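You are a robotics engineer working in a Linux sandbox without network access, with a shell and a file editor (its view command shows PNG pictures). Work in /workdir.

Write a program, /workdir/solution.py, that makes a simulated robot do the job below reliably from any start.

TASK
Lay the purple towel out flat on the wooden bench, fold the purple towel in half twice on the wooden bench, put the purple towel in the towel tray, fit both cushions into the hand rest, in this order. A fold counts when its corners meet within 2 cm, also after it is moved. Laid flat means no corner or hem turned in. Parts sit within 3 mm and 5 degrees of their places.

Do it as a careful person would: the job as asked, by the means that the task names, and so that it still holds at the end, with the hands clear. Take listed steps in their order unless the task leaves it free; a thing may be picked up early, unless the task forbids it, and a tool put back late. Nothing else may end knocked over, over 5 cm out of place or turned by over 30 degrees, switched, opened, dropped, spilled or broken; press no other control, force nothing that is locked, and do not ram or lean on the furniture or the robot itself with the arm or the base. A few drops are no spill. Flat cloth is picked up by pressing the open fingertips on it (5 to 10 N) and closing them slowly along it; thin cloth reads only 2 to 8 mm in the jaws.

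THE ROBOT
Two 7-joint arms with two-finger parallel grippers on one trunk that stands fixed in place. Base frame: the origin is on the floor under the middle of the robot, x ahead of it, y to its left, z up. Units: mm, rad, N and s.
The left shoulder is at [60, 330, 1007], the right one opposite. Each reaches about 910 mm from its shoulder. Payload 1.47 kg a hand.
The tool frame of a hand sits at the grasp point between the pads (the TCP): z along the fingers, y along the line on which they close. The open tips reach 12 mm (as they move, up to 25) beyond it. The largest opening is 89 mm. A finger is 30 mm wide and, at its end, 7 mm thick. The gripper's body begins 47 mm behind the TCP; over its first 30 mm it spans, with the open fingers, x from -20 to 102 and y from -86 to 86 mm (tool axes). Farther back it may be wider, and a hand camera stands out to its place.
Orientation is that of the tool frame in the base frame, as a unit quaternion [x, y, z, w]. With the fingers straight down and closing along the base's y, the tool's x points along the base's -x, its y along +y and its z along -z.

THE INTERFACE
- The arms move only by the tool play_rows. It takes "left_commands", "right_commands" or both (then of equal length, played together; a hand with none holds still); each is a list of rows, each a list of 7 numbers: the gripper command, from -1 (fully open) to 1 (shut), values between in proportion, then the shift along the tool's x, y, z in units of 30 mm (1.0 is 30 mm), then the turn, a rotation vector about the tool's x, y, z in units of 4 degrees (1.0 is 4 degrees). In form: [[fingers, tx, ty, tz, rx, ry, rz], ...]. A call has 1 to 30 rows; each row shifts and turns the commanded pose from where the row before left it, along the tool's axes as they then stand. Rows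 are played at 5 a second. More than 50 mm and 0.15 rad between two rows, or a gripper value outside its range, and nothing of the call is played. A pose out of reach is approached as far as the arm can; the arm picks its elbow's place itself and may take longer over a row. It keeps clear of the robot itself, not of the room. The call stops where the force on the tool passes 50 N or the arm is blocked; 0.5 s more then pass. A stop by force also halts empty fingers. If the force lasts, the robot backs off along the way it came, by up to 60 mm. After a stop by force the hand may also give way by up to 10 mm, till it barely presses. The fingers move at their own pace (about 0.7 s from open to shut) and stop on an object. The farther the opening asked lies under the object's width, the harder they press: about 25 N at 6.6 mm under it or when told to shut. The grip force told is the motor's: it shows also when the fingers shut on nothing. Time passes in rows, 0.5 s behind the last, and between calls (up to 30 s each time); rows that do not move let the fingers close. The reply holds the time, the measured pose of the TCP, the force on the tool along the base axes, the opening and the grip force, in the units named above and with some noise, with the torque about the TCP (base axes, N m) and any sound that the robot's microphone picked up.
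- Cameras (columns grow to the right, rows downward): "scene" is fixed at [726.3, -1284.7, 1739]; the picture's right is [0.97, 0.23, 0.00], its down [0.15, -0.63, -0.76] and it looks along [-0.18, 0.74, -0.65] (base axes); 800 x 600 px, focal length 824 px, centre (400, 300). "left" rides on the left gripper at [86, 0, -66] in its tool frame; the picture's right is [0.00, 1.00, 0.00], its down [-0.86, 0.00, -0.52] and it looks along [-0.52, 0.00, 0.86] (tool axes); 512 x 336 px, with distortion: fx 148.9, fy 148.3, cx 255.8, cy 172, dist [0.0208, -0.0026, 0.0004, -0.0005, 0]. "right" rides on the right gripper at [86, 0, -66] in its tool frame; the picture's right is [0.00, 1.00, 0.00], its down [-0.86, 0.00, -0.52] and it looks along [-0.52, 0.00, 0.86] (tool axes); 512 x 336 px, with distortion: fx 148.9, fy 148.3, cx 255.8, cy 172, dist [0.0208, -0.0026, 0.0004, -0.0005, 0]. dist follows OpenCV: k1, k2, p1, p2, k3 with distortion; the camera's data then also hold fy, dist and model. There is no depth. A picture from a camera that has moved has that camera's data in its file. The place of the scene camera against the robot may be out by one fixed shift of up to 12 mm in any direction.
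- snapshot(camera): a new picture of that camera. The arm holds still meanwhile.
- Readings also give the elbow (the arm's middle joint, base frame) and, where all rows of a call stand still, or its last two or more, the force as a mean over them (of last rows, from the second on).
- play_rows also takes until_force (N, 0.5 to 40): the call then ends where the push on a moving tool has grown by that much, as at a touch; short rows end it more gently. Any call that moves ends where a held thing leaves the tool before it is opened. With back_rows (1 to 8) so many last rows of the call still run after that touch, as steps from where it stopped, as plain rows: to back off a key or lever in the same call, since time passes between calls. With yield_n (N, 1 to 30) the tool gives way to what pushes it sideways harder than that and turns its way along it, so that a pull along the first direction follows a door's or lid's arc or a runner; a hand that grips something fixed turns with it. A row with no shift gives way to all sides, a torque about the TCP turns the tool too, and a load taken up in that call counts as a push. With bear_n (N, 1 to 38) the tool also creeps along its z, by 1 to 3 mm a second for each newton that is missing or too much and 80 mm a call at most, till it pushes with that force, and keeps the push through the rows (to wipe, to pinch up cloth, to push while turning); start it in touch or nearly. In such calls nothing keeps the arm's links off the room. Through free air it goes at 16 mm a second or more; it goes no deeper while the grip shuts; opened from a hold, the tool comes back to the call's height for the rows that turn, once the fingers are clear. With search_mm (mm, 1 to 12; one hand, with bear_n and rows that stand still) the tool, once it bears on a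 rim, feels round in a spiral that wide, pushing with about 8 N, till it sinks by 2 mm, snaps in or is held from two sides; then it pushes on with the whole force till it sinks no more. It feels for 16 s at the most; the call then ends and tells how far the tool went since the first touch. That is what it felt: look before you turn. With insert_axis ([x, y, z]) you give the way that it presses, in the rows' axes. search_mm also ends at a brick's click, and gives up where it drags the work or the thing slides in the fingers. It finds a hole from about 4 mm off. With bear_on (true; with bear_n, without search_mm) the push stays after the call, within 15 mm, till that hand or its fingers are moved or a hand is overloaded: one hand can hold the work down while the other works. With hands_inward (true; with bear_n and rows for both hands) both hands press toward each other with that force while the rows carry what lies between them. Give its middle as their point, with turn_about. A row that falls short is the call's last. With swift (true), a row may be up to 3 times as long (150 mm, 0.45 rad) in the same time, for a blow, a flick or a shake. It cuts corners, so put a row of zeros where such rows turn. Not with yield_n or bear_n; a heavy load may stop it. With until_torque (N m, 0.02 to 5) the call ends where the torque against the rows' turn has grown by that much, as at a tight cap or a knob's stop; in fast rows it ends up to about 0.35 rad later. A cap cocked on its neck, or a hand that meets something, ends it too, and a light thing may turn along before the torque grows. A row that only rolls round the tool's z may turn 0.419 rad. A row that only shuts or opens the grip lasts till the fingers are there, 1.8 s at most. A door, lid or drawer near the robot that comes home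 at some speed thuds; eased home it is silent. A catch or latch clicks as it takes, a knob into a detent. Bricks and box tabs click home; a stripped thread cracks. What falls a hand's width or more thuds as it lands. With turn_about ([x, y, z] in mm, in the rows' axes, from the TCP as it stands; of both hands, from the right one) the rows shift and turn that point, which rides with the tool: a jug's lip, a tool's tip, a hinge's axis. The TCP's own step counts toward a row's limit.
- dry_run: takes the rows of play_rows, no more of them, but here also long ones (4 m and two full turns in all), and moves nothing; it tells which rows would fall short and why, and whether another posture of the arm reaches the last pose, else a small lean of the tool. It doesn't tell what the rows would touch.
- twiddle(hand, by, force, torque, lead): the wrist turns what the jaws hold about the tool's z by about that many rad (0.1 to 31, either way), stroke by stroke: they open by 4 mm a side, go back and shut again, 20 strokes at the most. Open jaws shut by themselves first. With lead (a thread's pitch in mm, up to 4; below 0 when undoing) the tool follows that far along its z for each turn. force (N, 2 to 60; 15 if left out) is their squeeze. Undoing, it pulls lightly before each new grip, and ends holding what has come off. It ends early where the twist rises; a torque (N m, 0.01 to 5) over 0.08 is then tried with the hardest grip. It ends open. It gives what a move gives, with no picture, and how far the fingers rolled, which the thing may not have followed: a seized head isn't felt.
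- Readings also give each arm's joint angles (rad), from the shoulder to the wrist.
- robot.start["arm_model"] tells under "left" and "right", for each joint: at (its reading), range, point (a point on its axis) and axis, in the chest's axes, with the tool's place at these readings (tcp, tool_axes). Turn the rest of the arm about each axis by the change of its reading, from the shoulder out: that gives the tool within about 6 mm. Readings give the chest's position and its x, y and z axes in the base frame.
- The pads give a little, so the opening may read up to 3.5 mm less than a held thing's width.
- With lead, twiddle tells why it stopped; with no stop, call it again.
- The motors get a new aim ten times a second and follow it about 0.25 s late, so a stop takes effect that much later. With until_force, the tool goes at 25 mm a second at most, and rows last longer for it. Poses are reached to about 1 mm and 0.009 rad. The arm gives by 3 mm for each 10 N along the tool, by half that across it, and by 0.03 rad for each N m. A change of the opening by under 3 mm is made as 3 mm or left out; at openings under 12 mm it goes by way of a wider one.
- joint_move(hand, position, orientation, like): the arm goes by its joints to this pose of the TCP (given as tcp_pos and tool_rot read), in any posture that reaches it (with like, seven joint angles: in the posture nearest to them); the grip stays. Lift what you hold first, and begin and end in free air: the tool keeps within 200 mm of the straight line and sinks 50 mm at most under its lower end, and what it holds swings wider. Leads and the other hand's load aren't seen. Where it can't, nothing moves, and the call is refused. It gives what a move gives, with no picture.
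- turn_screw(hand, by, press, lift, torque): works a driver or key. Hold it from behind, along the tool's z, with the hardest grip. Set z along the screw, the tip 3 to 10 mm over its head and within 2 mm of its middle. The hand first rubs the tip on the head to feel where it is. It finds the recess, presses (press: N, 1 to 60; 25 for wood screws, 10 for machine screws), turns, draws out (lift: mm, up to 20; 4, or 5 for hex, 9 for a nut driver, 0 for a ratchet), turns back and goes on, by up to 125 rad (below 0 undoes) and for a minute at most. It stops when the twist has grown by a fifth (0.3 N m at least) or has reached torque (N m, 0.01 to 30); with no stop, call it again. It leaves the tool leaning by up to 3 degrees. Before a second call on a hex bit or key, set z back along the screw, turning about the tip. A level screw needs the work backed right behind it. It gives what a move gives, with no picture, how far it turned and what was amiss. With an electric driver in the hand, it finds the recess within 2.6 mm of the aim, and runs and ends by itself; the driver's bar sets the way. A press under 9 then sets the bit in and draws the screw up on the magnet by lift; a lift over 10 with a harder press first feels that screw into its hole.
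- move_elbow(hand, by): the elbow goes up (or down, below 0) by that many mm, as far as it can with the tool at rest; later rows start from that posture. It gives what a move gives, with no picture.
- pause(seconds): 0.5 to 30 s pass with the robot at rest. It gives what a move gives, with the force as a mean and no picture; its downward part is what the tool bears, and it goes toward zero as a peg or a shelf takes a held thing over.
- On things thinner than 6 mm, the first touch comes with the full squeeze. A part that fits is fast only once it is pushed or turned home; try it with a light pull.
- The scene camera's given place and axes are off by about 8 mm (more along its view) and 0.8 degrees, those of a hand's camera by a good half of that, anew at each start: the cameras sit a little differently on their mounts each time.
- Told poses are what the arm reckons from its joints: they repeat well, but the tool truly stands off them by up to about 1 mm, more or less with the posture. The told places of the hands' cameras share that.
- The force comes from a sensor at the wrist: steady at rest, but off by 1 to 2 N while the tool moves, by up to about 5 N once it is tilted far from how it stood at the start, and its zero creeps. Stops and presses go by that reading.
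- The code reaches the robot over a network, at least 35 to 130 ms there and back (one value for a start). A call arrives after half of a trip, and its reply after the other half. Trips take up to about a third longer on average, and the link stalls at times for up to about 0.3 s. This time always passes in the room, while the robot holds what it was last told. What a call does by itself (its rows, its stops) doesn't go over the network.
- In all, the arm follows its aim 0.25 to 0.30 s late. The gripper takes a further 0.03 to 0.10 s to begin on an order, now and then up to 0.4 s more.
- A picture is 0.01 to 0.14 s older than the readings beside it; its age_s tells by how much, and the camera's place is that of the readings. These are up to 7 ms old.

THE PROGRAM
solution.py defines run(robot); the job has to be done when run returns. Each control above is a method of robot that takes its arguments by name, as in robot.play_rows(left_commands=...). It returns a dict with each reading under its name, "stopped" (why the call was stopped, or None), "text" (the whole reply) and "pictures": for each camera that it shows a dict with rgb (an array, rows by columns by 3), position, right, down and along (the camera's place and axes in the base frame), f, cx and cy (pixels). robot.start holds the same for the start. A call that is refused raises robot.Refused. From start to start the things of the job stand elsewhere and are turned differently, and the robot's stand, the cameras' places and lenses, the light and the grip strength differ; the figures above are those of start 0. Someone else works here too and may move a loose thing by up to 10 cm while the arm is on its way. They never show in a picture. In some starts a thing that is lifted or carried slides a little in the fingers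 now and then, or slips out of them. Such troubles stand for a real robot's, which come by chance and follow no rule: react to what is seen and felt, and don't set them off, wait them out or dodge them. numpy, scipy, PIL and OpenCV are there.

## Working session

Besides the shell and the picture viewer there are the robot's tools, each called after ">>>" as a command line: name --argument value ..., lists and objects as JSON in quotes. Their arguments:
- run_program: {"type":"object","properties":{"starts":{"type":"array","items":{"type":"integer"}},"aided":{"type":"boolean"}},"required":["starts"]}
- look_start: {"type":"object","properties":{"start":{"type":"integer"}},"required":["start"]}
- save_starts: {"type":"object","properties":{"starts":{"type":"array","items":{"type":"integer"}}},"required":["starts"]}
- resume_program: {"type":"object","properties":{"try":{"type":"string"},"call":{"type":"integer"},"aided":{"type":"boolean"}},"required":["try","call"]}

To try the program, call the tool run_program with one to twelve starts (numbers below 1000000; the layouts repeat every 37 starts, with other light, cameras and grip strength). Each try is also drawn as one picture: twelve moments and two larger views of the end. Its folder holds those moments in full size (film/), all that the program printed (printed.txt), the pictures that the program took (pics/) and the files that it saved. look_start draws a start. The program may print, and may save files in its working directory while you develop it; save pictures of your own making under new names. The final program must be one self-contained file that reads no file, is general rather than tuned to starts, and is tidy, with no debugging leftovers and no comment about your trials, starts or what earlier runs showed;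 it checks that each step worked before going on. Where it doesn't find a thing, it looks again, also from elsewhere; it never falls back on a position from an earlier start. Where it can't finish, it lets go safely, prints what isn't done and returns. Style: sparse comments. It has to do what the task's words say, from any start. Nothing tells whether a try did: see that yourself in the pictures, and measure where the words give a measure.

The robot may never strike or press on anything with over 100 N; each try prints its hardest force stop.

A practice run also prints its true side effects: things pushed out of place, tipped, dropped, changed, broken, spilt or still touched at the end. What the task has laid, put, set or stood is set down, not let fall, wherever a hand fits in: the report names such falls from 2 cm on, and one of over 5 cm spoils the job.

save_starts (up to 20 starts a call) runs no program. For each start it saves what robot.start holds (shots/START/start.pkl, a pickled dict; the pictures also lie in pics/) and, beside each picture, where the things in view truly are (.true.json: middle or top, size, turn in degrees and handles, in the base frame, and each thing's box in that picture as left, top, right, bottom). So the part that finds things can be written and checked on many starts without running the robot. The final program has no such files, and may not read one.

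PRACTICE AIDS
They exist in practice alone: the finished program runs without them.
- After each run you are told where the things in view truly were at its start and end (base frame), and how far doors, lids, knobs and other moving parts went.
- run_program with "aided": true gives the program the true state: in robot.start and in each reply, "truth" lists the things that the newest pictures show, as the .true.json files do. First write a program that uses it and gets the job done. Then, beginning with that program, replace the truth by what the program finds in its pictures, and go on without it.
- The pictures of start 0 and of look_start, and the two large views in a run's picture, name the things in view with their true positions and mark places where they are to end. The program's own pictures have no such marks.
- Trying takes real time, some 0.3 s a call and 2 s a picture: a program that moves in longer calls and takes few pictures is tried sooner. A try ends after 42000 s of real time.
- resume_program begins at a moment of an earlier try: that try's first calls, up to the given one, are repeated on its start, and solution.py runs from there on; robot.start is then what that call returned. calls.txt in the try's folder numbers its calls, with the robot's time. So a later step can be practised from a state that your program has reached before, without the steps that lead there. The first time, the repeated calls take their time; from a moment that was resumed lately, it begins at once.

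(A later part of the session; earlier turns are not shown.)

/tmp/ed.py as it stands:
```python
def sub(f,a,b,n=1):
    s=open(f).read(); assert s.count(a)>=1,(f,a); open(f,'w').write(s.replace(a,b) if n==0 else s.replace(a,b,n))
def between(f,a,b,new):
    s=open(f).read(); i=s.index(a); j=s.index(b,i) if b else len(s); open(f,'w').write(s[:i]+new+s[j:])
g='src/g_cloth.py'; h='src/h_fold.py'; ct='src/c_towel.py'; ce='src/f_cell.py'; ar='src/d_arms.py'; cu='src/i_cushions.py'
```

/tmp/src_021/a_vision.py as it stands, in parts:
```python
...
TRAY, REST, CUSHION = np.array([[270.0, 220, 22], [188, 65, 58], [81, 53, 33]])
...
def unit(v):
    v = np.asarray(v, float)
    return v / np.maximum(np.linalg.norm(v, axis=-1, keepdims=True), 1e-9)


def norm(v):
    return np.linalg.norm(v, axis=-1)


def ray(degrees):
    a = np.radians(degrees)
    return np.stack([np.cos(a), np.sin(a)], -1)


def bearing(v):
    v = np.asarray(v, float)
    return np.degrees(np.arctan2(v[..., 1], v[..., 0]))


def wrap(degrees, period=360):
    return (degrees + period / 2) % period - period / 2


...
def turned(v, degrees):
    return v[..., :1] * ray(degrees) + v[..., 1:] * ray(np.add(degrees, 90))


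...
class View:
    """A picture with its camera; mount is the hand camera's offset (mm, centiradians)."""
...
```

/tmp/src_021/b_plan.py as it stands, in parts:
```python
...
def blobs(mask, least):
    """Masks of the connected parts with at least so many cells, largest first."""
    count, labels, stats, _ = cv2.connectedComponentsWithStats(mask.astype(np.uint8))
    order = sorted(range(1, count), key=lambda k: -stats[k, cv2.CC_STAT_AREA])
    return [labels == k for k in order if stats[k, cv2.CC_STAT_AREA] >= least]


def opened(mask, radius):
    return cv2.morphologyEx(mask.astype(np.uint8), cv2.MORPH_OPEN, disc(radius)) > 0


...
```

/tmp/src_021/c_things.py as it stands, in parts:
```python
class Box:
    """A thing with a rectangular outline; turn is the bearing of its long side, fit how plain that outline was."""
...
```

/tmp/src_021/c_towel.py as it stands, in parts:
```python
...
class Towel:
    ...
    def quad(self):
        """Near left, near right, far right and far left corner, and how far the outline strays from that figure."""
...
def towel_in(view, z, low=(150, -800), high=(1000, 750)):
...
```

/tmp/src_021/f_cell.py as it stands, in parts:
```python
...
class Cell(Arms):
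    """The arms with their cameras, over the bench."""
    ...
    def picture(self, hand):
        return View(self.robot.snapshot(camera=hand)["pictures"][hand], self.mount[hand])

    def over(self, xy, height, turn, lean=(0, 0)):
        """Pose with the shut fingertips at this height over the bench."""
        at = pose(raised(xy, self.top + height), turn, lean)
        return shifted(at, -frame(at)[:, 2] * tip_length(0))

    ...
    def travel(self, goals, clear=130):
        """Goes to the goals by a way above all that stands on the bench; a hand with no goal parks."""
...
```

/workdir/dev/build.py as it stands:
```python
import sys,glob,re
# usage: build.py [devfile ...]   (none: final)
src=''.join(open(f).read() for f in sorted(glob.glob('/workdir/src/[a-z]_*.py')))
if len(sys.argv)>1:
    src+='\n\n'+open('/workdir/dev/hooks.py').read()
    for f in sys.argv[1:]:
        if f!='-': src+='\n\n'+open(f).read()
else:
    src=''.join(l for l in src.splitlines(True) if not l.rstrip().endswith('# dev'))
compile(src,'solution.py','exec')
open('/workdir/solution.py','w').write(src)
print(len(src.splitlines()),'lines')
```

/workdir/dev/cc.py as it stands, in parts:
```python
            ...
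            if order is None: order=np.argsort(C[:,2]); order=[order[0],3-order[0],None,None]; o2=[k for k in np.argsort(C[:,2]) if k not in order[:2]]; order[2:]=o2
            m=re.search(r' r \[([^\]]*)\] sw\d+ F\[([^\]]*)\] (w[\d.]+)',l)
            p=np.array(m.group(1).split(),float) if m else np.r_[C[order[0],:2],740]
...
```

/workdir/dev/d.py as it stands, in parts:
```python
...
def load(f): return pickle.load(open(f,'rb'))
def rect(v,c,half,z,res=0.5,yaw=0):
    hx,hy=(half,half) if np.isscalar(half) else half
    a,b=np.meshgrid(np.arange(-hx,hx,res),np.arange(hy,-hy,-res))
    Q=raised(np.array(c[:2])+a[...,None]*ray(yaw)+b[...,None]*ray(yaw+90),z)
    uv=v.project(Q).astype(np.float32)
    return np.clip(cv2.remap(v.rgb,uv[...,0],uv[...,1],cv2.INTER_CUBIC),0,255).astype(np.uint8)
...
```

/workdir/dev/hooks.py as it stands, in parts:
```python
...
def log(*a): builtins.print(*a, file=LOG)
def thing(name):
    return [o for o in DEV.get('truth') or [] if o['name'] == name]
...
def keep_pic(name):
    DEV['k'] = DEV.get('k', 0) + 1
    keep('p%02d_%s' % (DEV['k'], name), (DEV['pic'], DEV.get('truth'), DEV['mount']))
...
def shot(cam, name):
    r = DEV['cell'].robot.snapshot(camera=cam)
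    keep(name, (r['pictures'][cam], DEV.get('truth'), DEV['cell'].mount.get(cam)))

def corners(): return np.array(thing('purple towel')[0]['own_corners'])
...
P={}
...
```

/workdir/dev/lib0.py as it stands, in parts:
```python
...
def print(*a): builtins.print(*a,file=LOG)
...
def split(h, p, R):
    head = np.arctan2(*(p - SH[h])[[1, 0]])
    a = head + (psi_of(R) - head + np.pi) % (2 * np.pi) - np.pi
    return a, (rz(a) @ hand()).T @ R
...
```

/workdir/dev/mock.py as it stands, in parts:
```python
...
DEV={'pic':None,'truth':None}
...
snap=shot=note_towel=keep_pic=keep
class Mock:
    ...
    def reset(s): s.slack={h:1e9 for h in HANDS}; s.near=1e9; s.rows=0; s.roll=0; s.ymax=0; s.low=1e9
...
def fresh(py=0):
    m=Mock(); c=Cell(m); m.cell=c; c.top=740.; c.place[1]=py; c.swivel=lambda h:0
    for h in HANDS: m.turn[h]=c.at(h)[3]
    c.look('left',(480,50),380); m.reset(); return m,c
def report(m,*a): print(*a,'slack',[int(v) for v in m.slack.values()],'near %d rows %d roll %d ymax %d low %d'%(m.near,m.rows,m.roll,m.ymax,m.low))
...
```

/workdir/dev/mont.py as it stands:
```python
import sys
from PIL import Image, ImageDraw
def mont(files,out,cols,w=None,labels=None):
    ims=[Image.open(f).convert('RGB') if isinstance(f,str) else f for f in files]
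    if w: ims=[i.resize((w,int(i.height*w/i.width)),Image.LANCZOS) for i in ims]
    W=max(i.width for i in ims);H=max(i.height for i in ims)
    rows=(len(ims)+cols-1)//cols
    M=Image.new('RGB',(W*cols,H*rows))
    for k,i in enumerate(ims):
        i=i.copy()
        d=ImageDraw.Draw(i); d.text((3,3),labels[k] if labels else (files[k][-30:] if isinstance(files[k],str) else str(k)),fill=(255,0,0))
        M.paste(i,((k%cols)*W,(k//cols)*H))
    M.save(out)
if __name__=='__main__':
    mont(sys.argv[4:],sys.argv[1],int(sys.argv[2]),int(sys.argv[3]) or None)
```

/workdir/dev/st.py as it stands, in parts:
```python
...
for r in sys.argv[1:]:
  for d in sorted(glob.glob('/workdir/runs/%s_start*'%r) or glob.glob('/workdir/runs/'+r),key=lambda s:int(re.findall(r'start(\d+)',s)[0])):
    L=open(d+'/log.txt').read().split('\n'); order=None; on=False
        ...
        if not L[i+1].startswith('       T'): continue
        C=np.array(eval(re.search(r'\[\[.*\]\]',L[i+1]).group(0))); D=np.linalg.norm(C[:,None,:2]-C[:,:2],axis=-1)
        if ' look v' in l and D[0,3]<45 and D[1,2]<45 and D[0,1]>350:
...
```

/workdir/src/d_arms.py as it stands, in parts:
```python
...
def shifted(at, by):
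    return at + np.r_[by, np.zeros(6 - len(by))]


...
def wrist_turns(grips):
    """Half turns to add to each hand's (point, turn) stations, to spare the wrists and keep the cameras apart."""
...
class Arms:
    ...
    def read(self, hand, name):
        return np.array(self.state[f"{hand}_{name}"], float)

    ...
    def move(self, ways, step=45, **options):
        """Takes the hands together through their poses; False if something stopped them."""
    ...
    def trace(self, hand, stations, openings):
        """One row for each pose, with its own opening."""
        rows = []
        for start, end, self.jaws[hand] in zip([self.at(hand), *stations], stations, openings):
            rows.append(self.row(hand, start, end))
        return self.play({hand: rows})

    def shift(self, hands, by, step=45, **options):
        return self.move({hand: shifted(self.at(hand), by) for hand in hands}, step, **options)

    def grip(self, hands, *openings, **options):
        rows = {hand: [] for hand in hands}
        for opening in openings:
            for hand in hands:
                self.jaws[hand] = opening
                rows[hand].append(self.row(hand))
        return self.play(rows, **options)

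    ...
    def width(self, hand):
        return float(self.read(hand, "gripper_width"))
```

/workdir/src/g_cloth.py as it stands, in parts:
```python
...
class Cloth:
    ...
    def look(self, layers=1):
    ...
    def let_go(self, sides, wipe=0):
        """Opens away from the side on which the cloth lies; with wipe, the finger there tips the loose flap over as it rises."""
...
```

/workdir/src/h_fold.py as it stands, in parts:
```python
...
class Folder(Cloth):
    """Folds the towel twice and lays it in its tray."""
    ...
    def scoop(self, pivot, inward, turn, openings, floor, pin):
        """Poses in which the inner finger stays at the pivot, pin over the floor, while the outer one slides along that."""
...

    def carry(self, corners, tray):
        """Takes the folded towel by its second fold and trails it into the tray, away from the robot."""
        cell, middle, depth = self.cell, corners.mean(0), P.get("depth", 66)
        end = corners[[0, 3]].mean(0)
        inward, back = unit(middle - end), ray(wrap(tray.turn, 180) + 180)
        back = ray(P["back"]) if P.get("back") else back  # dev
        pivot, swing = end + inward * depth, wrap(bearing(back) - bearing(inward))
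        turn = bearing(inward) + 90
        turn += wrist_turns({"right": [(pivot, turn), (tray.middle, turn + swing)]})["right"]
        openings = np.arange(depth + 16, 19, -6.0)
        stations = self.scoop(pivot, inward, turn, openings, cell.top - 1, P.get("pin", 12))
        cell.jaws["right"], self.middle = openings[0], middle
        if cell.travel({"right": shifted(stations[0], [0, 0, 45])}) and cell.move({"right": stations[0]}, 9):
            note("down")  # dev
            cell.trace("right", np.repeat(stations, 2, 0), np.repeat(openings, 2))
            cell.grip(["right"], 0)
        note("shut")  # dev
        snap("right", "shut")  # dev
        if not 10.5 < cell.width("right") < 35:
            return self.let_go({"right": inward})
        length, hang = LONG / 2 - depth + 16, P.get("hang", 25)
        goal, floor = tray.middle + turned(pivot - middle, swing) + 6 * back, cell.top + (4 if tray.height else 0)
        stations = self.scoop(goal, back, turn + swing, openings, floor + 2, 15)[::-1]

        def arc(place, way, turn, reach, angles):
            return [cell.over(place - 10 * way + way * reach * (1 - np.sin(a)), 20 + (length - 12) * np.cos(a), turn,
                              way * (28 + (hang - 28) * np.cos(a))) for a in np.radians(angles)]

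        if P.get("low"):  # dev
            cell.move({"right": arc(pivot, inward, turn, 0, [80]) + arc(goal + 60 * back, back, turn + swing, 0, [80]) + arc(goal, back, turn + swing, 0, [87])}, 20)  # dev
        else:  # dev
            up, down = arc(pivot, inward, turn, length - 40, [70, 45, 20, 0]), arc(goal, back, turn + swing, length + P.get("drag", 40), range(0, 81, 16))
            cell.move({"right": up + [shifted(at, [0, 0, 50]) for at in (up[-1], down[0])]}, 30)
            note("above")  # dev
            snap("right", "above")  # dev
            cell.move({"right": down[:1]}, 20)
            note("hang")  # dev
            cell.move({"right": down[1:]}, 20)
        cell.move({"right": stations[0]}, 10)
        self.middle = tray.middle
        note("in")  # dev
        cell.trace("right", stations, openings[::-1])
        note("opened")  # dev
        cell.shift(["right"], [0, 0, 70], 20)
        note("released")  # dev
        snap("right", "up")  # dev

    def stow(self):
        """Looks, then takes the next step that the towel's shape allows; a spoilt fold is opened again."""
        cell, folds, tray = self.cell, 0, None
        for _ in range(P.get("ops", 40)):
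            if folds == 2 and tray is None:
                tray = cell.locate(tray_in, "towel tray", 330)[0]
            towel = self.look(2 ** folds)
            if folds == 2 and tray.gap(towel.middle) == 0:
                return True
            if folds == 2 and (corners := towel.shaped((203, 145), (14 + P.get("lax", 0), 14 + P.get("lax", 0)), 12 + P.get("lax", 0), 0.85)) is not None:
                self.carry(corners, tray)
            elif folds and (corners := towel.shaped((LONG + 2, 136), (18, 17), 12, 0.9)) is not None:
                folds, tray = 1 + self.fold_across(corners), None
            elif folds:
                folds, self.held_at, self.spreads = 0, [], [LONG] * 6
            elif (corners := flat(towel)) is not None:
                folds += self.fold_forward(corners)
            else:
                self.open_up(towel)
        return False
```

```bash
cd /workdir; cp -r src /tmp/src_023; python3 - <<'E'
exec(open('/tmp/ed.py').read())
between(h,'    def carry(self','    def stow(self','''    def carry(self, corners, tray):
        """Takes the folded towel by its far side and tows it over the tray's rim; its layers would shift if it hung free."""
        cell, middle, depth = self.cell, corners.mean(0), P.get("depth", 54)
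        end = corners[2:].mean(0)
        inward, back = unit(middle - end), ray(wrap(tray.turn, 180) + 90)
        pivot, swing = end + inward * depth, wrap(bearing(back) - bearing(inward))
        turn = bearing(inward) + 90
        turn += wrist_turns({"right": [(pivot, turn), (tray.middle, turn + swing)]})["right"]
        openings = np.arange(depth + 16, 19, -6.0)
        stations = self.scoop(pivot, inward, turn, openings, cell.top - 1, P.get("pin", 12))
        cell.jaws["right"], self.middle = openings[0], middle
        if cell.travel({"right": shifted(stations[0], [0, 0, 45])}) and cell.move({"right": stations[0]}, 9):
            note("down")  # dev
            cell.trace("right", np.repeat(stations, 2, 0), np.repeat(openings, 2))
            cell.grip(["right"], 0)
        note("shut")  # dev
        snap("right", "shut")  # dev
        if not 10.5 < cell.width("right") < 35:
            return self.let_go({"right": inward})

        def towed(place, height, part=1.0):
            return cell.over(place, height, turn + swing * part, 28 * turned(inward, swing * part))

        low, high = P.get("low", 25), P.get("high", 55)
        goal, gate = tray.middle + turned(pivot - middle, swing) + 8 * back, tray.middle + 170 * back
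        bend = [towed(pivot - 20 * inward - 25 * (back - turned(back, swing * part)) * np.sign(swing), low, part) for part in (0, 0.33, 0.67, 1)]
        cell.move({"right": bend}, 15)
        note("turned")  # dev
        snap("scene", "turned")  # dev
        cell.move({"right": towed(gate, high)}, 20)
        note("gate")  # dev
        snap("scene", "gate")  # dev
        cell.move({"right": towed(goal + 45 * back, high)}, 15)
        note("over")  # dev
        snap("scene", "over")  # dev
        stations = self.scoop(goal, back, turn + swing, openings, cell.top + 6, 15)[::-1]
        cell.move({"right": stations[0]}, 10)
        self.middle = tray.middle
        note("in")  # dev
        cell.trace("right", stations, openings[::-1])
        note("opened")  # dev
        cell.shift(["right"], [0, 0, 70], 20)
        note("released")  # dev

''')
E
cat > dev/e13.py <<'E'
def rel(tag):
    C = corners().astype(float); o = DEV.setdefault('order', None)
    if o is None:
        z = np.argsort(C[:, 2]); first = z[0]; o = DEV['order'] = [first, 3 - first, (3 - first) ^ 1, first ^ 1]
    D = norm(C[:, None, :2] - C[:, :2])
    log('R', tag, 'spread %.0f' % D.max(), 'at', C[o[0], :2], (C[o[1:]] - C[o[0]])[:, :2].astype(int).tolist(), 'z', (C[o, 2] - 740).astype(int).tolist(), 'top', thing('purple towel')[0]['top_z'] - 740)
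_note = note
def note(tag, *a):
    _note(tag, *a)
    if not a and thing('purple towel'): rel(tag)
def run(robot):
    P.update(dict(depth=54, pin=12, low=25, high=55))
    cell = Cell(robot); cell.top = 739.8
    try:
        k = Folder(cell); towel = towel_in(cell.picture('left'), cell.top + 20)
        shot('scene', 'tmp'); t = thing('towel tray')[0]; tray = Box(t['centre'][:2], t['yaw'] + 90, TRAY[:2], 22)
        k.carry(towel.quad()[0], tray)
        cell.look('right', tray.middle, 260); keep_pic('tray'); note('last'); log(thing('towel tray')[0]['centre'], tray.middle)
    except Exception:
        log(traceback.format_exc())
E
cat > /tmp/m.py <<'E'
__name__='x'
exec(open('/workdir/dev/mock.py').read())
for mid,goal in [(m,g) for m in ((495,-100),(495,10)) for g in ((378,-459),(398,-371),(506,-354),(506,-558))]:
    m,c=fresh(0); c.look('right',mid,300); k=Folder(c); m.reset(); m.held=15
    C=np.array([[-70,100],[-70,-100],[70,-100],[70,100.]])+mid
    mv=c.move
    if mid[1]>0 and goal[1]==-558: c.move=lambda w,*a,**k:(print(np.array(w['right'])),mv(w,*a,**k))[1]
    k.carry(C,Box(goal,8,TRAY[:2],22)); report(m,mid,goal)
E
python3 /tmp/m.py; python3 dev/build.py dev/e13.py; grep -c . runs/023_start6/calls.txt; python3 -c "
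import pickle;p=pickle.load(open('/workdir/runs/023_start6/v07.pkl','rb'))[0];print(p['position'])"; sed -n 120,128p runs/023_start6/log.txt | cut -c1-200
```

```text
(495, -100) (378, -459) slack [117, 72] near 361 rows 103 roll 64 ymax 205 low 739
(495, -100) (398, -371) slack [117, 72] near 361 rows 99 roll 64 ymax 205 low 739
(495, -100) (506, -354) slack [117, 72] near 361 rows 96 roll 64 ymax 205 low 739
(495, -100) (506, -558) slack [117, 72] near 361 rows 106 roll 64 ymax 205 low 739
(495, 10) (378, -459) slack [117, 25] near 257 rows 108 roll 55 ymax 205 low 739
(495, 10) (398, -371) slack [117, 25] near 257 rows 104 roll 55 ymax 205 low 739
(495, 10) (506, -354) slack [117, 25] near 257 rows 101 roll 55 ymax 205 low 739
[549.  10. 870.  90. -10.   0.]
[549.  10. 809.  90. -10.   0.]
[549.  10. 764.  90. -10.   0.]
[[542.  10. 787.  90. -28.   0.]
 [530.   6. 787.  63. -25.  13.]
 [516.   8. 787.  35. -16.  23.]
 [505.  17. 787.   8.  -4.  28.]]
[ 484. -401.  817.    8.   -4.   28.]
[ 502. -533.  817.    8.   -4.   28.]
[ 510. -589.  777.    8.   -5.   33.]
[ 512. -604.  842.    8.   -2.   12.]
(495, 10) (506, -558) slack [117, 25] near 257 rows 111 roll 55 ymax 205 low 739
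1391 lines
135
[ 499.2  -98.  1041.9]
[89] down t=185.8 wall=1384 l [ 454.3 -149.5  791.9   -1.4    0.2   -0.3] sw18 F[-0.2  0.   1. ] w12.0 g25
       T [[428, -145, 779], [427, -189, 755], [426, -190, 744], [429, -142, 763]] open 0.25 top 802
[90] opened t=187.6 wall=1409 l [ 453.5 -169.   791.5   -1.4   -0.    -0.1] sw19 F[0.  0.2 0.2] w50.0 g0
       T [[426, -191, 779], [428, -191, 755], [426, -192, 744], [422, -185, 778]] open 0.26 top 784
[91] released t=189.2 wall=1423 l [ 452.3 -198.9  866.1   -1.4   -0.    -0.1] sw20 F[-0.1  0.3 -0.5] w50.0 g0
       T [[423, -204, 761], [426, -192, 749], [426, -192, 743], [421, -190, 768]] open 0.27 top 781
[97] look v07 area 0.26 [([418, -204], 0.02), ([554, -207], 0.13), ([565, -13], 0.33), ([419, 2], 0.5)]
       T [[423, -204, 761], [426, -192, 749], [426, -192, 743], [421, -190, 768]] open 0.27 top 781
* sides [208.7 141.4 194.8 145.5] 5.6 1.0
```

```bash
cd /workdir; python3 - <<'E'
exec(open('/tmp/ed.py').read())
sub(h,'pivot - 20 * inward - 25 * (back - turned(back, swing * part)) * np.sign(swing)','pivot - 20 * inward + 25 * (turned(back, swing * part) - back)')
E
python3 /tmp/m.py | sed -n 8,20p; python3 dev/build.py dev/e13.py
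```

```text
[549.  10. 870.  90. -10.   0.]
[549.  10. 809.  90. -10.   0.]
[549.  10. 764.  90. -10.   0.]
[[542.  10. 787.  90. -28.   0.]
 [553.   4. 787.  63. -25.  13.]
 [559.  -7. 787.  35. -16.  23.]
 [560. -19. 787.   8.  -4.  28.]]
[ 484. -401.  817.    8.   -4.   28.]
[ 502. -533.  817.    8.   -4.   28.]
[ 510. -589.  777.    8.   -5.   33.]
[ 512. -604.  842.    8.   -2.   12.]
(495, 10) (506, -558) slack [117, 25] near 257 rows 110 roll 55 ymax 205 low 739
1391 lines
```

>>> resume_program --try "023_start6" --call 96 --aided true

```text
start 6: the program ran to its end; ended at 234 s after 22 calls; force stops 0; side effects: none; picture: runs/024_start6/film.png
truly, at the start (base frame, mm): purple towel middle [505.0, 283.0, 761.0], its own corners [[425.0, 347.0, 743.0], [492.0, 228.0, 743.0], [610.0, 222.0, 743.0], [519.0, 432.0, 743.0]], 29% lying open; wooden bench top [730.0, -95.0, 740.0], turned 90.0 degrees; mani tray top [504.0, -473.0, 744.0], turned -92.0 degrees; hand rest middle [846.0, -408.0, 769.0], turned 37.0 degrees; cushion middle [692.0, -368.0, 756.0], turned -80.0 degrees; cushion middle [693.0, -515.0, 756.0], turned -84.0 degrees; towel tray middle [504.0, -473.0, 751.0], turned -92.0 degrees
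truly, at the end (base frame, mm): purple towel middle [506.0, -460.0, 758.0], its own corners [[402.0, -400.0, 763.0], [415.0, -403.0, 753.0], [416.0, -390.0, 748.0], [421.0, -393.0, 771.0]], 26% lying open; wooden bench top [730.0, -95.0, 740.0], turned 90.0 degrees; mani tray top [505.0, -473.0, 744.0], turned -92.0 degrees; hand rest middle [846.0, -408.0, 769.0], turned 37.0 degrees; cushion middle [692.0, -368.0, 756.0], turned -80.0 degrees; cushion middle [693.0, -515.0, 756.0], turned -84.0 degrees; towel tray middle [505.0, -473.0, 751.0], turned -92.0 degrees
```

```bash
cd /workdir; grep "^R\|TXT\|Error\|shut t" runs/024_start6/log.txt | cut -c1-170; cat > dev/sn.py <<'E'
exec(open('/workdir/dev/d.py').read())
# sn.py rundir [x y]: snaps of a carry
d=sys.argv[1]; ims=[]; labs=[]
for f in sorted(glob.glob(d+'/s[0-9]*.png')):
    im=Image.open(f)
    if im.width==800:
        a=np.array(im).astype(int); m=(a[...,2]-a[...,1]>22)&(a[...,0]-a[...,1]>3)&(a[...,2]>a[...,0]+8); m=opened(m,2)
        b=blobs(m,30); y,x=[int(v.mean()) for v in np.nonzero(b[0])] if b else (300,400)
        im=im.crop((x-130,y-105,x+130,y+65))
    ims.append(im); labs.append(f[-14:])
for f in sorted(glob.glob(d+'/p*_tray.pkl')):
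    p,t,m=load(f); v=View(p,m); c=np.array(thing(t,'towel tray')[0]['centre'][:2])
    im=np.ascontiguousarray(rect(v,c,(200,131),755,0.8))
    for q in thing(t,'purple towel')[0]['own_corners']: cv2.circle(im,(int((q[0]-c[0]+200)/0.8),int((c[1]+131-q[1])/0.8)),2,(255,0,0),-1)
    ims.append(Image.fromarray(im)); labs.append('tray')
mont(ims,'/workdir/view/a.png',3,480,labs)
E
python3 dev/sn.py runs/024_start6
```

```text
R down spread 14 at [ 426. -192.] [[0, 0], [-3, -12], [-5, 2]] z [3, 9, 21, 29] top 43.0
[8] shut t=214.0 wall=1717 r [ 530.1 -108.1  771.5   86.5  -26.4    1.9] sw1 F[ 0.1 -0.9  5.7] w18.0 g24
R shut spread 14 at [ 428. -190.] [[0, 0], [-3, -12], [-5, 2]] z [3, 9, 20, 28] top 48.0
R turned spread 17 at [445. -80.] [[0, 0], [-12, -1], [2, 8]] z [3, 9, 19, 28] top 59.0
R gate spread 16 at [ 421. -240.] [[0, -1], [-12, 1], [1, 10]] z [3, 9, 19, 25] top 90.0
R over spread 19 at [ 414. -371.] [[0, -12], [-13, -11], [1, 2]] z [7, 13, 23, 30] top 91.0
R in spread 20 at [ 417. -390.] [[-1, -13], [-14, -10], [5, -3]] z [8, 13, 23, 31] top 50.0
R opened spread 19 at [ 416. -390.] [[-1, -13], [-13, -10], [5, -3]] z [8, 13, 23, 31] top 49.0
R released spread 20 at [ 416. -390.] [[-1, -13], [-14, -10], [5, -3]] z [8, 13, 23, 31] top 48.0
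R last spread 20 at [ 416. -390.] [[-1, -13], [-14, -10], [5, -3]] z [8, 13, 23, 31] top 48.0
```

View /workdir/view/a.png

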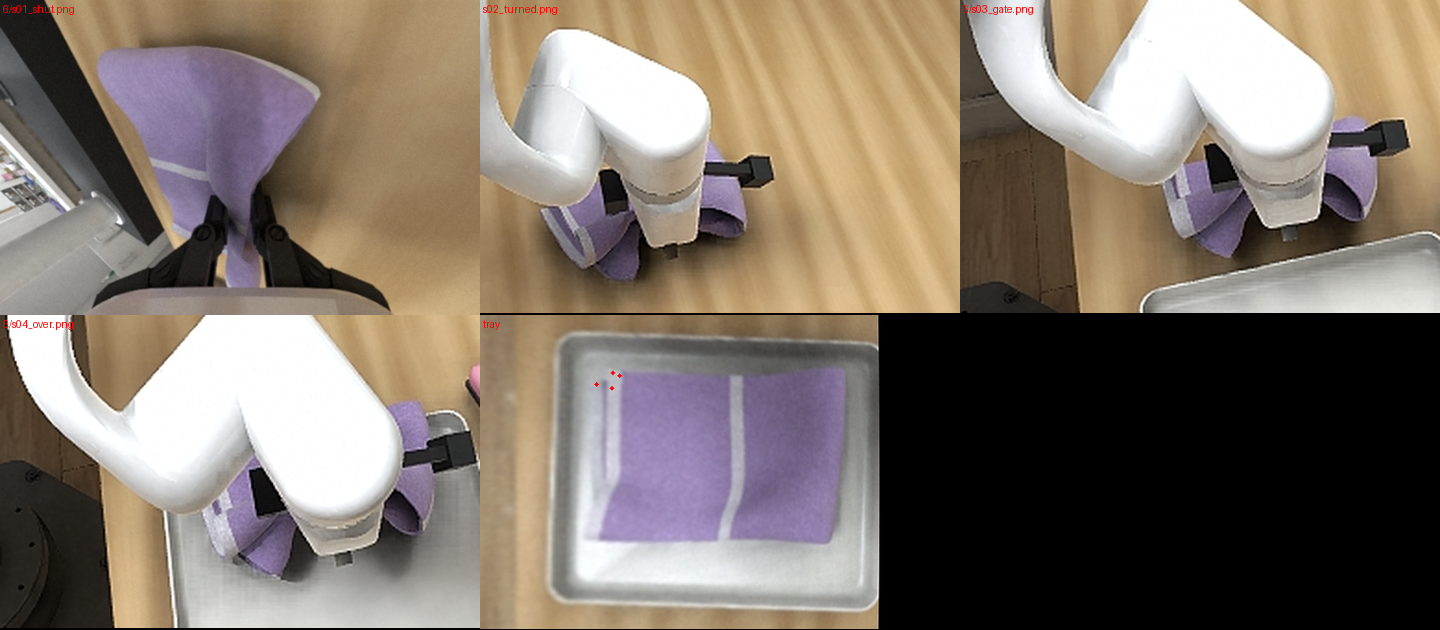

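```bash
cd /workdir; python3 - <<'E'
exec(open('/tmp/ed.py').read())
sub(h,'pivot, swing = end + inward * depth,','pivot, swing = end + inward * depth + unit(corners[2] - corners[3]) * P.get("aside", 0),')
sub(h,'tray.middle + 170 * back','tray.middle + turned(pivot - middle, swing) + 185 * back')
E
cat > dev/setp.sh <<'E'
sed -i "s/    P.update(dict(.*/    P.update(dict($1))/" dev/e13.py; python3 dev/build.py dev/e13.py
E
sh dev/setp.sh "depth=54, pin=12, low=25, high=75, aside=0"
```

```text
1391 lines
```

>>> resume_program --try "023_start6" --call 96 --aided true

```text
start 6: the program ran to its end; ended at 235 s after 22 calls; force stops 0; side effects: none; picture: runs/025_start6/film.png
truly, at the start (base frame, mm): purple towel middle [505.0, 283.0, 761.0], its own corners [[425.0, 347.0, 743.0], [492.0, 228.0, 743.0], [610.0, 222.0, 743.0], [519.0, 432.0, 743.0]], 29% lying open; wooden bench top [730.0, -95.0, 740.0], turned 90.0 degrees; mani tray top [504.0, -473.0, 744.0], turned -92.0 degrees; hand rest middle [846.0, -408.0, 769.0], turned 37.0 degrees; cushion middle [692.0, -368.0, 756.0], turned -80.0 degrees; cushion middle [693.0, -515.0, 756.0], turned -84.0 degrees; towel tray middle [504.0, -473.0, 751.0], turned -92.0 degrees
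truly, at the end (base frame, mm): purple towel middle [506.0, -462.0, 757.0], its own corners [[406.0, -397.0, 763.0], [422.0, -399.0, 753.0], [419.0, -391.0, 747.0], [420.0, -393.0, 770.0]], 26% lying open; wooden bench top [730.0, -95.0, 740.0], turned 90.0 degrees; mani tray top [504.0, -473.0, 744.0], turned -92.0 degrees; hand rest middle [846.0, -408.0, 769.0], turned 37.0 degrees; cushion middle [692.0, -368.0, 756.0], turned -80.0 degrees; cushion middle [693.0, -515.0, 756.0], turned -84.0 degrees; towel tray middle [504.0, -473.0, 751.0], turned -92.0 degrees
```

```bash
cd /workdir; sh dev/setp.sh "depth=54, pin=12, low=25, high=60, aside=35"
```

```text
1391 lines
```

>>> resume_program --try "023_start6" --call 96 --aided true

```text
start 6: the program ran to its end; ended at 235 s after 22 calls; force stops 0; side effects: none; picture: runs/026_start6/film.png
truly, at the start (base frame, mm): purple towel middle [505.0, 283.0, 761.0], its own corners [[425.0, 347.0, 743.0], [492.0, 228.0, 743.0], [610.0, 222.0, 743.0], [519.0, 432.0, 743.0]], 29% lying open; wooden bench top [730.0, -95.0, 740.0], turned 90.0 degrees; mani tray top [504.0, -473.0, 744.0], turned -92.0 degrees; hand rest middle [846.0, -408.0, 769.0], turned 37.0 degrees; cushion middle [692.0, -368.0, 756.0], turned -80.0 degrees; cushion middle [693.0, -515.0, 756.0], turned -84.0 degrees; towel tray middle [504.0, -473.0, 751.0], turned -92.0 degrees
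truly, at the end (base frame, mm): purple towel middle [496.0, -453.0, 760.0], its own corners [[383.0, -410.0, 763.0], [397.0, -409.0, 753.0], [396.0, -409.0, 747.0], [401.0, -407.0, 770.0]], 26% lying open; wooden bench top [730.0, -95.0, 740.0], turned 90.0 degrees; mani tray top [504.0, -473.0, 744.0], turned -92.0 degrees; hand rest middle [846.0, -408.0, 769.0], turned 37.0 degrees; cushion middle [692.0, -368.0, 756.0], turned -80.0 degrees; cushion middle [693.0, -515.0, 756.0], turned -84.0 degrees; towel tray middle [504.0, -473.0, 751.0], turned -92.0 degrees
```

```bash
cd /workdir; for r in 025 026; do grep "^R\|TXT\|Error" runs/${r}_start6/log.txt | grep -v "opened\|released\|down" | cut -c1-170; python3 dev/sn.py runs/${r}_start6; cp view/a.png view/$r.png; done; python3 dev/mont.py view/a.png 1 1300 view/025.png view/026.png
```

```text
R shut spread 14 at [ 430. -191.] [[0, 0], [-4, -12], [-5, 2]] z [3, 9, 20, 28] top 47.0
R turned spread 15 at [450. -80.] [[1, 0], [-12, 0], [1, 7]] z [3, 9, 19, 28] top 58.0
R gate spread 14 at [ 427. -259.] [[0, -1], [-14, 1], [-2, 9]] z [3, 9, 17, 20] top 109.0
R over spread 17 at [ 419. -382.] [[3, -6], [-14, -6], [-1, 2]] z [7, 12, 20, 25] top 110.0
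R in spread 16 at [ 421. -392.] [[3, -8], [-13, -6], [1, -2]] z [7, 13, 23, 30] top 53.0
R last spread 16 at [ 419. -391.] [[3, -8], [-13, -6], [1, -2]] z [7, 13, 23, 30] top 49.0
R shut spread 14 at [ 431. -194.] [[0, 1], [-2, -12], [-5, 2]] z [3, 9, 20, 29] top 56.0
R turned spread 18 at [ 470. -103.] [[1, 0], [-12, 0], [5, 6]] z [3, 9, 18, 29] top 63.0
R gate spread 16 at [ 406. -247.] [[0, 1], [-13, 2], [2, 7]] z [3, 9, 18, 21] top 102.0
R over spread 16 at [ 399. -381.] [[0, -1], [-15, -3], [0, 3]] z [7, 13, 20, 26] top 102.0
R in spread 18 at [ 399. -408.] [[1, -1], [-13, -1], [5, 1]] z [7, 13, 23, 31] top 61.0
R last spread 18 at [ 396. -409.] [[1, 0], [-13, -1], [5, 2]] z [7, 13, 23, 30] top 52.0
```

View /workdir/view/a.png

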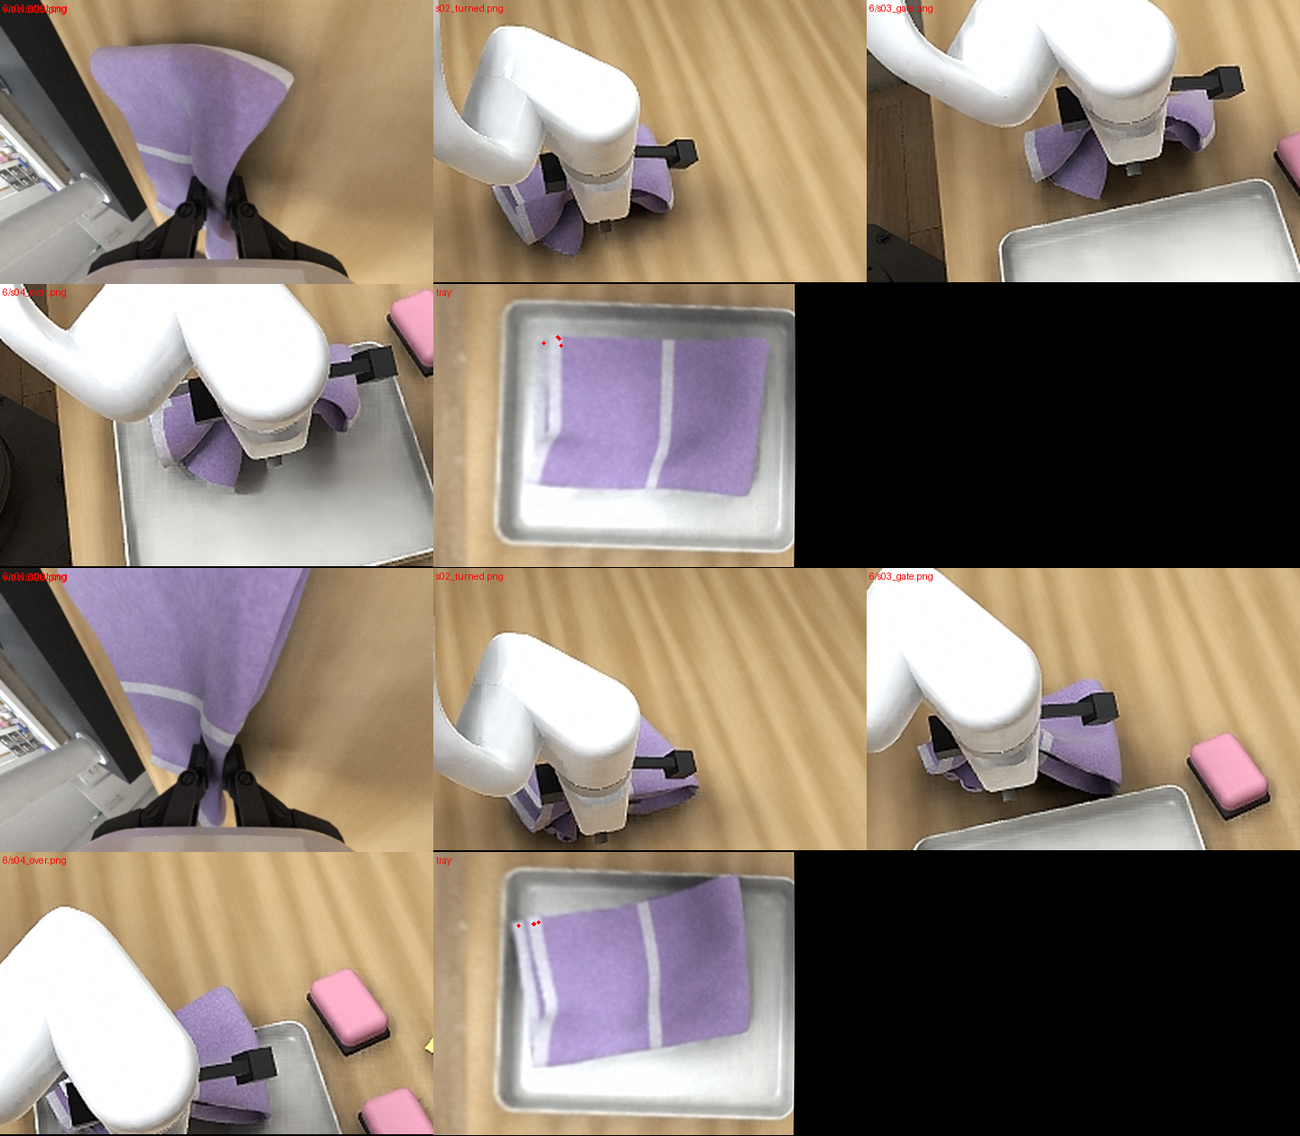

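```bash
cd /workdir; ls runs | tail -3; sed -n '/def carry/,/def stow/p' src/h_fold.py; grep -n "P.update" dev/e13.py
```

```text
024_start6
025_start6
026_start6
    def carry(self, corners, tray):
        """Takes the folded towel by its far side and tows it over the tray's rim; its layers would shift if it hung free."""
        cell, middle, depth = self.cell, corners.mean(0), P.get("depth", 54)
        end = corners[2:].mean(0)
        inward, back = unit(middle - end), ray(wrap(tray.turn, 180) + 90)
        pivot, swing = end + inward * depth + unit(corners[2] - corners[3]) * P.get("aside", 0), wrap(bearing(back) - bearing(inward))
        turn = bearing(inward) + 90
        turn += wrist_turns({"right": [(pivot, turn), (tray.middle, turn + swing)]})["right"]
        openings = np.arange(depth + 16, 19, -6.0)
        stations = self.scoop(pivot, inward, turn, openings, cell.top - 1, P.get("pin", 12))
        cell.jaws["right"], self.middle = openings[0], middle
        if cell.travel({"right": shifted(stations[0], [0, 0, 45])}) and cell.move({"right": stations[0]}, 9):
            note("down")  # dev
            cell.trace("right", np.repeat(stations, 2, 0), np.repeat(openings, 2))
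            cell.grip(["right"], 0)
        note("shut")  # dev
        snap("right", "shut")  # dev
        if not 10.5 < cell.width("right") < 35:
            return self.let_go({"right": inward})

        def towed(place, height, part=1.0):
            return cell.over(place, height, turn + swing * part, 28 * turned(inward, swing * part))

        low, high = P.get("low", 25), P.get("high", 55)
        goal, gate = tray.middle + turned(pivot - middle, swing) + 8 * back, tray.middle + turned(pivot - middle, swing) + 185 * back
        bend = [towed(pivot - 20 * inward + 25 * (turned(back, swing * part) - back), low, part) for part in (0, 0.33, 0.67, 1)]
        cell.move({"right": bend}, 15)
        note("turned")  # dev
        snap("scene", "turned")  # dev
        cell.move({"right": towed(gate, high)}, 20)
        note("gate")  # dev
        snap("scene", "gate")  # dev
        cell.move({"right": towed(goal + 45 * back, high)}, 15)
        note("over")  # dev
        snap("scene", "over")  # dev
        stations = self.scoop(goal, back, turn + swing, openings, cell.top + 6, 15)[::-1]
        cell.move({"right": stations[0]}, 10)
        self.middle = tray.middle
        note("in")  # dev
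        cell.trace("right", stations, openings[::-1])
        note("opened")  # dev
        cell.shift(["right"], [0, 0, 70], 20)
        note("released")  # dev

    def stow(self):
12:    P.update(dict(depth=54, pin=12, low=25, high=60, aside=35))
```

```bash
cd /workdir; cat > dev/fa.py <<'E'
# fold anatomy: fa.py 1|2 run...
import sys,re,glob,numpy as np
np.set_printoptions(precision=1,suppress=True,linewidth=200)
def T(l): return np.array(eval(re.search(r'\[\[.*\]\]',l).group(0)),float)
def tcp(l,h):
    m=re.search(r' %s \[([^\]]*)\].*?w([\d.]+) g'%h,l); return np.array(m.group(1).split(),float),float(m.group(2))
rows=[]
for r in sys.argv[2:]:
  for d in sorted(glob.glob('/workdir/runs/%s_start*'%r),key=lambda s:int(re.findall(r'start(\d+)',s)[0])):
    L=open(d+'/log.txt').read().split('\n')
    for i,l in enumerate(L):
        if ' mid t=' not in l: continue
        two=L[i+3].startswith('* mate right'); 
        if two!=(sys.argv[1]=='1'): continue
        st={}
        for j in list(range(i-6,i+14)):
            m=re.match(r'\[\d+\] (\w+) t=',L[j]) if j<len(L)-1 else None
            if m and L[j+1].startswith('       T') and m.group(1) not in st and (j<=i)==(m.group(1) in('press','shut','mid')): st[m.group(1)]=(L[j],T(L[j+1]))
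        if not {'press','down','released','opened'}<=set(st): continue
        P0=st['press'][1]
        for k,h in enumerate('lr'[:1+two]):
            p,_=tcp(st['press'][0],h); q,w=tcp(st['down'][0],h); D=st['down'][1]; R=st['released'][1]; O=st['opened'][1]
            est=np.array(re.findall(r'\[([^\]]*)\]',L[i+2+k])[-1].split(),float)
            dist=np.linalg.norm(P0[:,:2]-p[:2],axis=1); mate=sorted(np.argsort(np.linalg.norm(st['mid'][1][:,:2]-est,axis=1))[:2-two],key=lambda c:P0[c,2])
            held=sorted(np.argsort(dist)[:2-two],key=lambda c:-P0[c,2])
            s='%s %s w%4.1f est%s tcp%s'%(d[14:].replace('start','').ljust(7),h,w,est-st['mid'][1][mate[0],:2],(q[:2]-D[mate[0],:2]).round())
            for c in held: s+=' flap%s open%s end%s'%((D[c]-q[:3]).round(),O[c,:2]-D[mate[0],:2],R[c,:2]-R[mate[0],:2])
            print(re.sub(r'\.(?=[ \]])','',s),'mv',(R[mate[0],:2]-st['mid'][1][mate[0],:2]).astype(int))
E
python3 dev/fa.py 1 021 023 | sort -k2,2 -s
```

```text
023_6   l w 4.4 est[-5.3 -1.1] tcp[ 33 -17] flap[  0  11 -15] open[-5 -4] end[-3 -3] mv [ 7 -1]
023_9   l w 4.8 est[-6.9  0.6] tcp[ 29 -13] flap[  1  15 -24] open[-10   4] end[-7  4] mv [ 8 -2]
023_6   r w 5.2 est[-4.1 -0.6] tcp[37 15] flap[  2  -3 -24] open[2 2] end[2 2] mv [0 0]
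023_9   r w 4.8 est[-3.6  0.2] tcp[38 14] flap[  2  -5 -25] open[3 2] end[3 2] mv [0 0]
023_10  l w 4.8 est[-9  -0.1] tcp[ 27 -17] flap[  2  10 -26] open[-12  -5] end[-8 -6] mv [6 0]
023_15  l w 5.2 est[-5.9 -0.9] tcp[ 36 -21] flap[ 1  7 -8] open[-3 -3] end[-1 -3] mv [3 1]
023_16  l w 4.4 est[-8.7  1.8] tcp[ 52 -14] flap[  2  11 -25] open[ 11 -14] end[-7 -7] mv [-21  -5]
023_17  l w 6.1 est[-6.6 -0.4] tcp[ 30 -17] flap[  2  13 -21] open[-11   0] end[-7  0] mv [ 6 -1]
023_20  l w 4.3 est[-11.1   3.9] tcp[ 27 -16] flap[  1   5 -12] open[ 6 -3] end[ 4 -1] mv [-6 -1]
023_26  l w 4.3 est[-7  1] tcp[ 43 -19] flap[  1  12 -22] open[-3  0] end[-5 -1] mv [2 1]
023_27  l w 4.9 est[-6   0.5] tcp[ 36 -22] flap[  1  16 -26] open[-1 -4] end[ 1 -3] mv [2 0]
023_28  l w 4.8 est[-5.2 -1.3] tcp[ 30 -20] flap[ -0  10 -14] open[-12  -7] end[-5 -3] mv [ 4 -1]
023_29  l w 4.8 est[-7.5 -0.1] tcp[ 27 -19] flap[  1  11 -21] open[-16  -2] end[-10  -2] mv [ 4 -1]
023_31  l w 4.4 est[-4.6 -0.6] tcp[ 30 -20] flap[  0   6 -25] open[-5 -6] end[-3 -5] mv [10  1]
023_10  r w 4.0 est[-3.2 -1 ] tcp[39 10] flap[-0  2  0] open[ 0 -4] end[ 4 -4] mv [-5  0]
023_15  r w 3.2 est[-3  -1.9] tcp[40 10] flap[-0 -0 -7] open[3 3] end[3 2] mv [-1  1]
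023_16  r w 3.6 est[-4.6 -1.2] tcp[32  8] flap[ -0 -12 -20] open[ 5 -4] end[ 8 -4] mv [2 1]
023_17  r w 4.7 est[-4.5 -2.2] tcp[38 10] flap[  1 -14 -23] open[-4 -2] end[ 0 -3] mv [-5  2]
023_20  r w 4.7 est[-3.3 -1.2] tcp[39 11] flap[  1 -14 -25] open[ 2 -1] end[ 4 -3] mv [-4  2]
023_26  r w 4.1 est[-1.5  0.6] tcp[42  7] flap[  2 -11 -27] open[5 3] end[ 3 -1] mv [1 6]
023_27  r w 3.5 est[-4.1 -1.5] tcp[36 10] flap[-0 -8 -9] open[13  2] end[14  2] mv [0 0]
023_28  r w 3.8 est[-3.1 -1.8] tcp[51  8] flap[  0 -11  -4] open[ 8 19] end[-13   5] mv [-22  10]
023_29  r w 4.1 est[-3.8 -1.9] tcp[36  8] flap[-0  8 -4] open[-2 -1] end[-1 -2] mv [-1  2]
023_31  r w 3.5 est[-3.6  1.3] tcp[39 12] flap[  1 -10  -9] open[3 1] end[4 0] mv [-1  2]
```

```bash
cd /workdir; python3 dev/fa.py 2 021 023
```

```text
023_6   l w12.0 est[-4.3 -7.2] tcp[28 40] flap[-26   4 -13] open[ 0 -1] end[ -3 -12] flap[-25   8 -29] open[-4  5] end[-5  2] mv [-1  2]
023_9   l w 9.7 est[-4.6 -6.7] tcp[28 43] flap[-23   3   3] open[2 1] end[ 2 -2] flap[-17   4 -12] open[12 23] end[12 22] mv [0 1]
023_10  l w10.4 est[ -0.8 -13.3] tcp[30 39] flap[-23   2   5] open[ 2 -6] end[  3 -24] flap[-7  4 -9] open[24 41] end[ 13 -14] mv [ 0 -8]
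023_15  l w 8.8 est[ -0.4 -10 ] tcp[30 50] flap[-25   3  -9] open[-3  9] end[ -5 -17] flap[-26   2 -18] open[-3 15] end[-5 -3] mv [-2  2]
023_16  l w 7.2 est[  0.2 -13.3] tcp[31 37] flap[-25  -1   5] open[ 6 -7] end[  7 -18] flap[-16   2 -21] open[15  0] end[14 -7] mv [-3  4]
023_17  l w10.4 est[ -6.3 -10 ] tcp[29 37] flap[-22   4  -4] open[ 2 -4] end[  0 -12] flap[-20   7 -28] open[4 4] end[4 4] mv [-1  2]
023_20  l w 9.0 est[ -1.2 -10.6] tcp[28 52] flap[-31  -9  22] open[-14   6] end[-18 -13] flap[-26   5 -15] open[-3 16] end[-8  2] mv [0 0]
023_26  l w 8.9 est[ -0.8 -10.1] tcp[33 31] flap[-21   3   0] open[  6 -11] end[  4 -20] flap[-26   4 -24] open[ 5 -2] end[ 4 -5] mv [-3  5]
023_27  l w12.9 est[-0.4 -5.5] tcp[35 50] flap[-27  12 -13] open[-1 18] end[  0 -17] flap[-24   8 -28] open[ 1 24] end[-4 -2] mv [-2  3]
023_28  l w 9.6 est[-11.9  -4.1] tcp[23 46] flap[-13   4   8] open[-1  6] end[-8 -9] flap[-18   6 -18] open[-3 16] end[-9  7] mv [0 0]
023_29  l w10.8 est[ -6  -11.9] tcp[26 38] flap[-22   2  -2] open[ 0 41] end[  2 -22] flap[-16   4 -25] open[ 9 43] end[ 10 -11] mv [  1 -11]
023_31  l w 8.4 est[  0.3 -10.2] tcp[29 50] flap[-27   2  -8] open[5 6] end[ -4 -25] flap[-21   2 -24] open[ 1 35] end[-8 -6] mv [0 0]
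```

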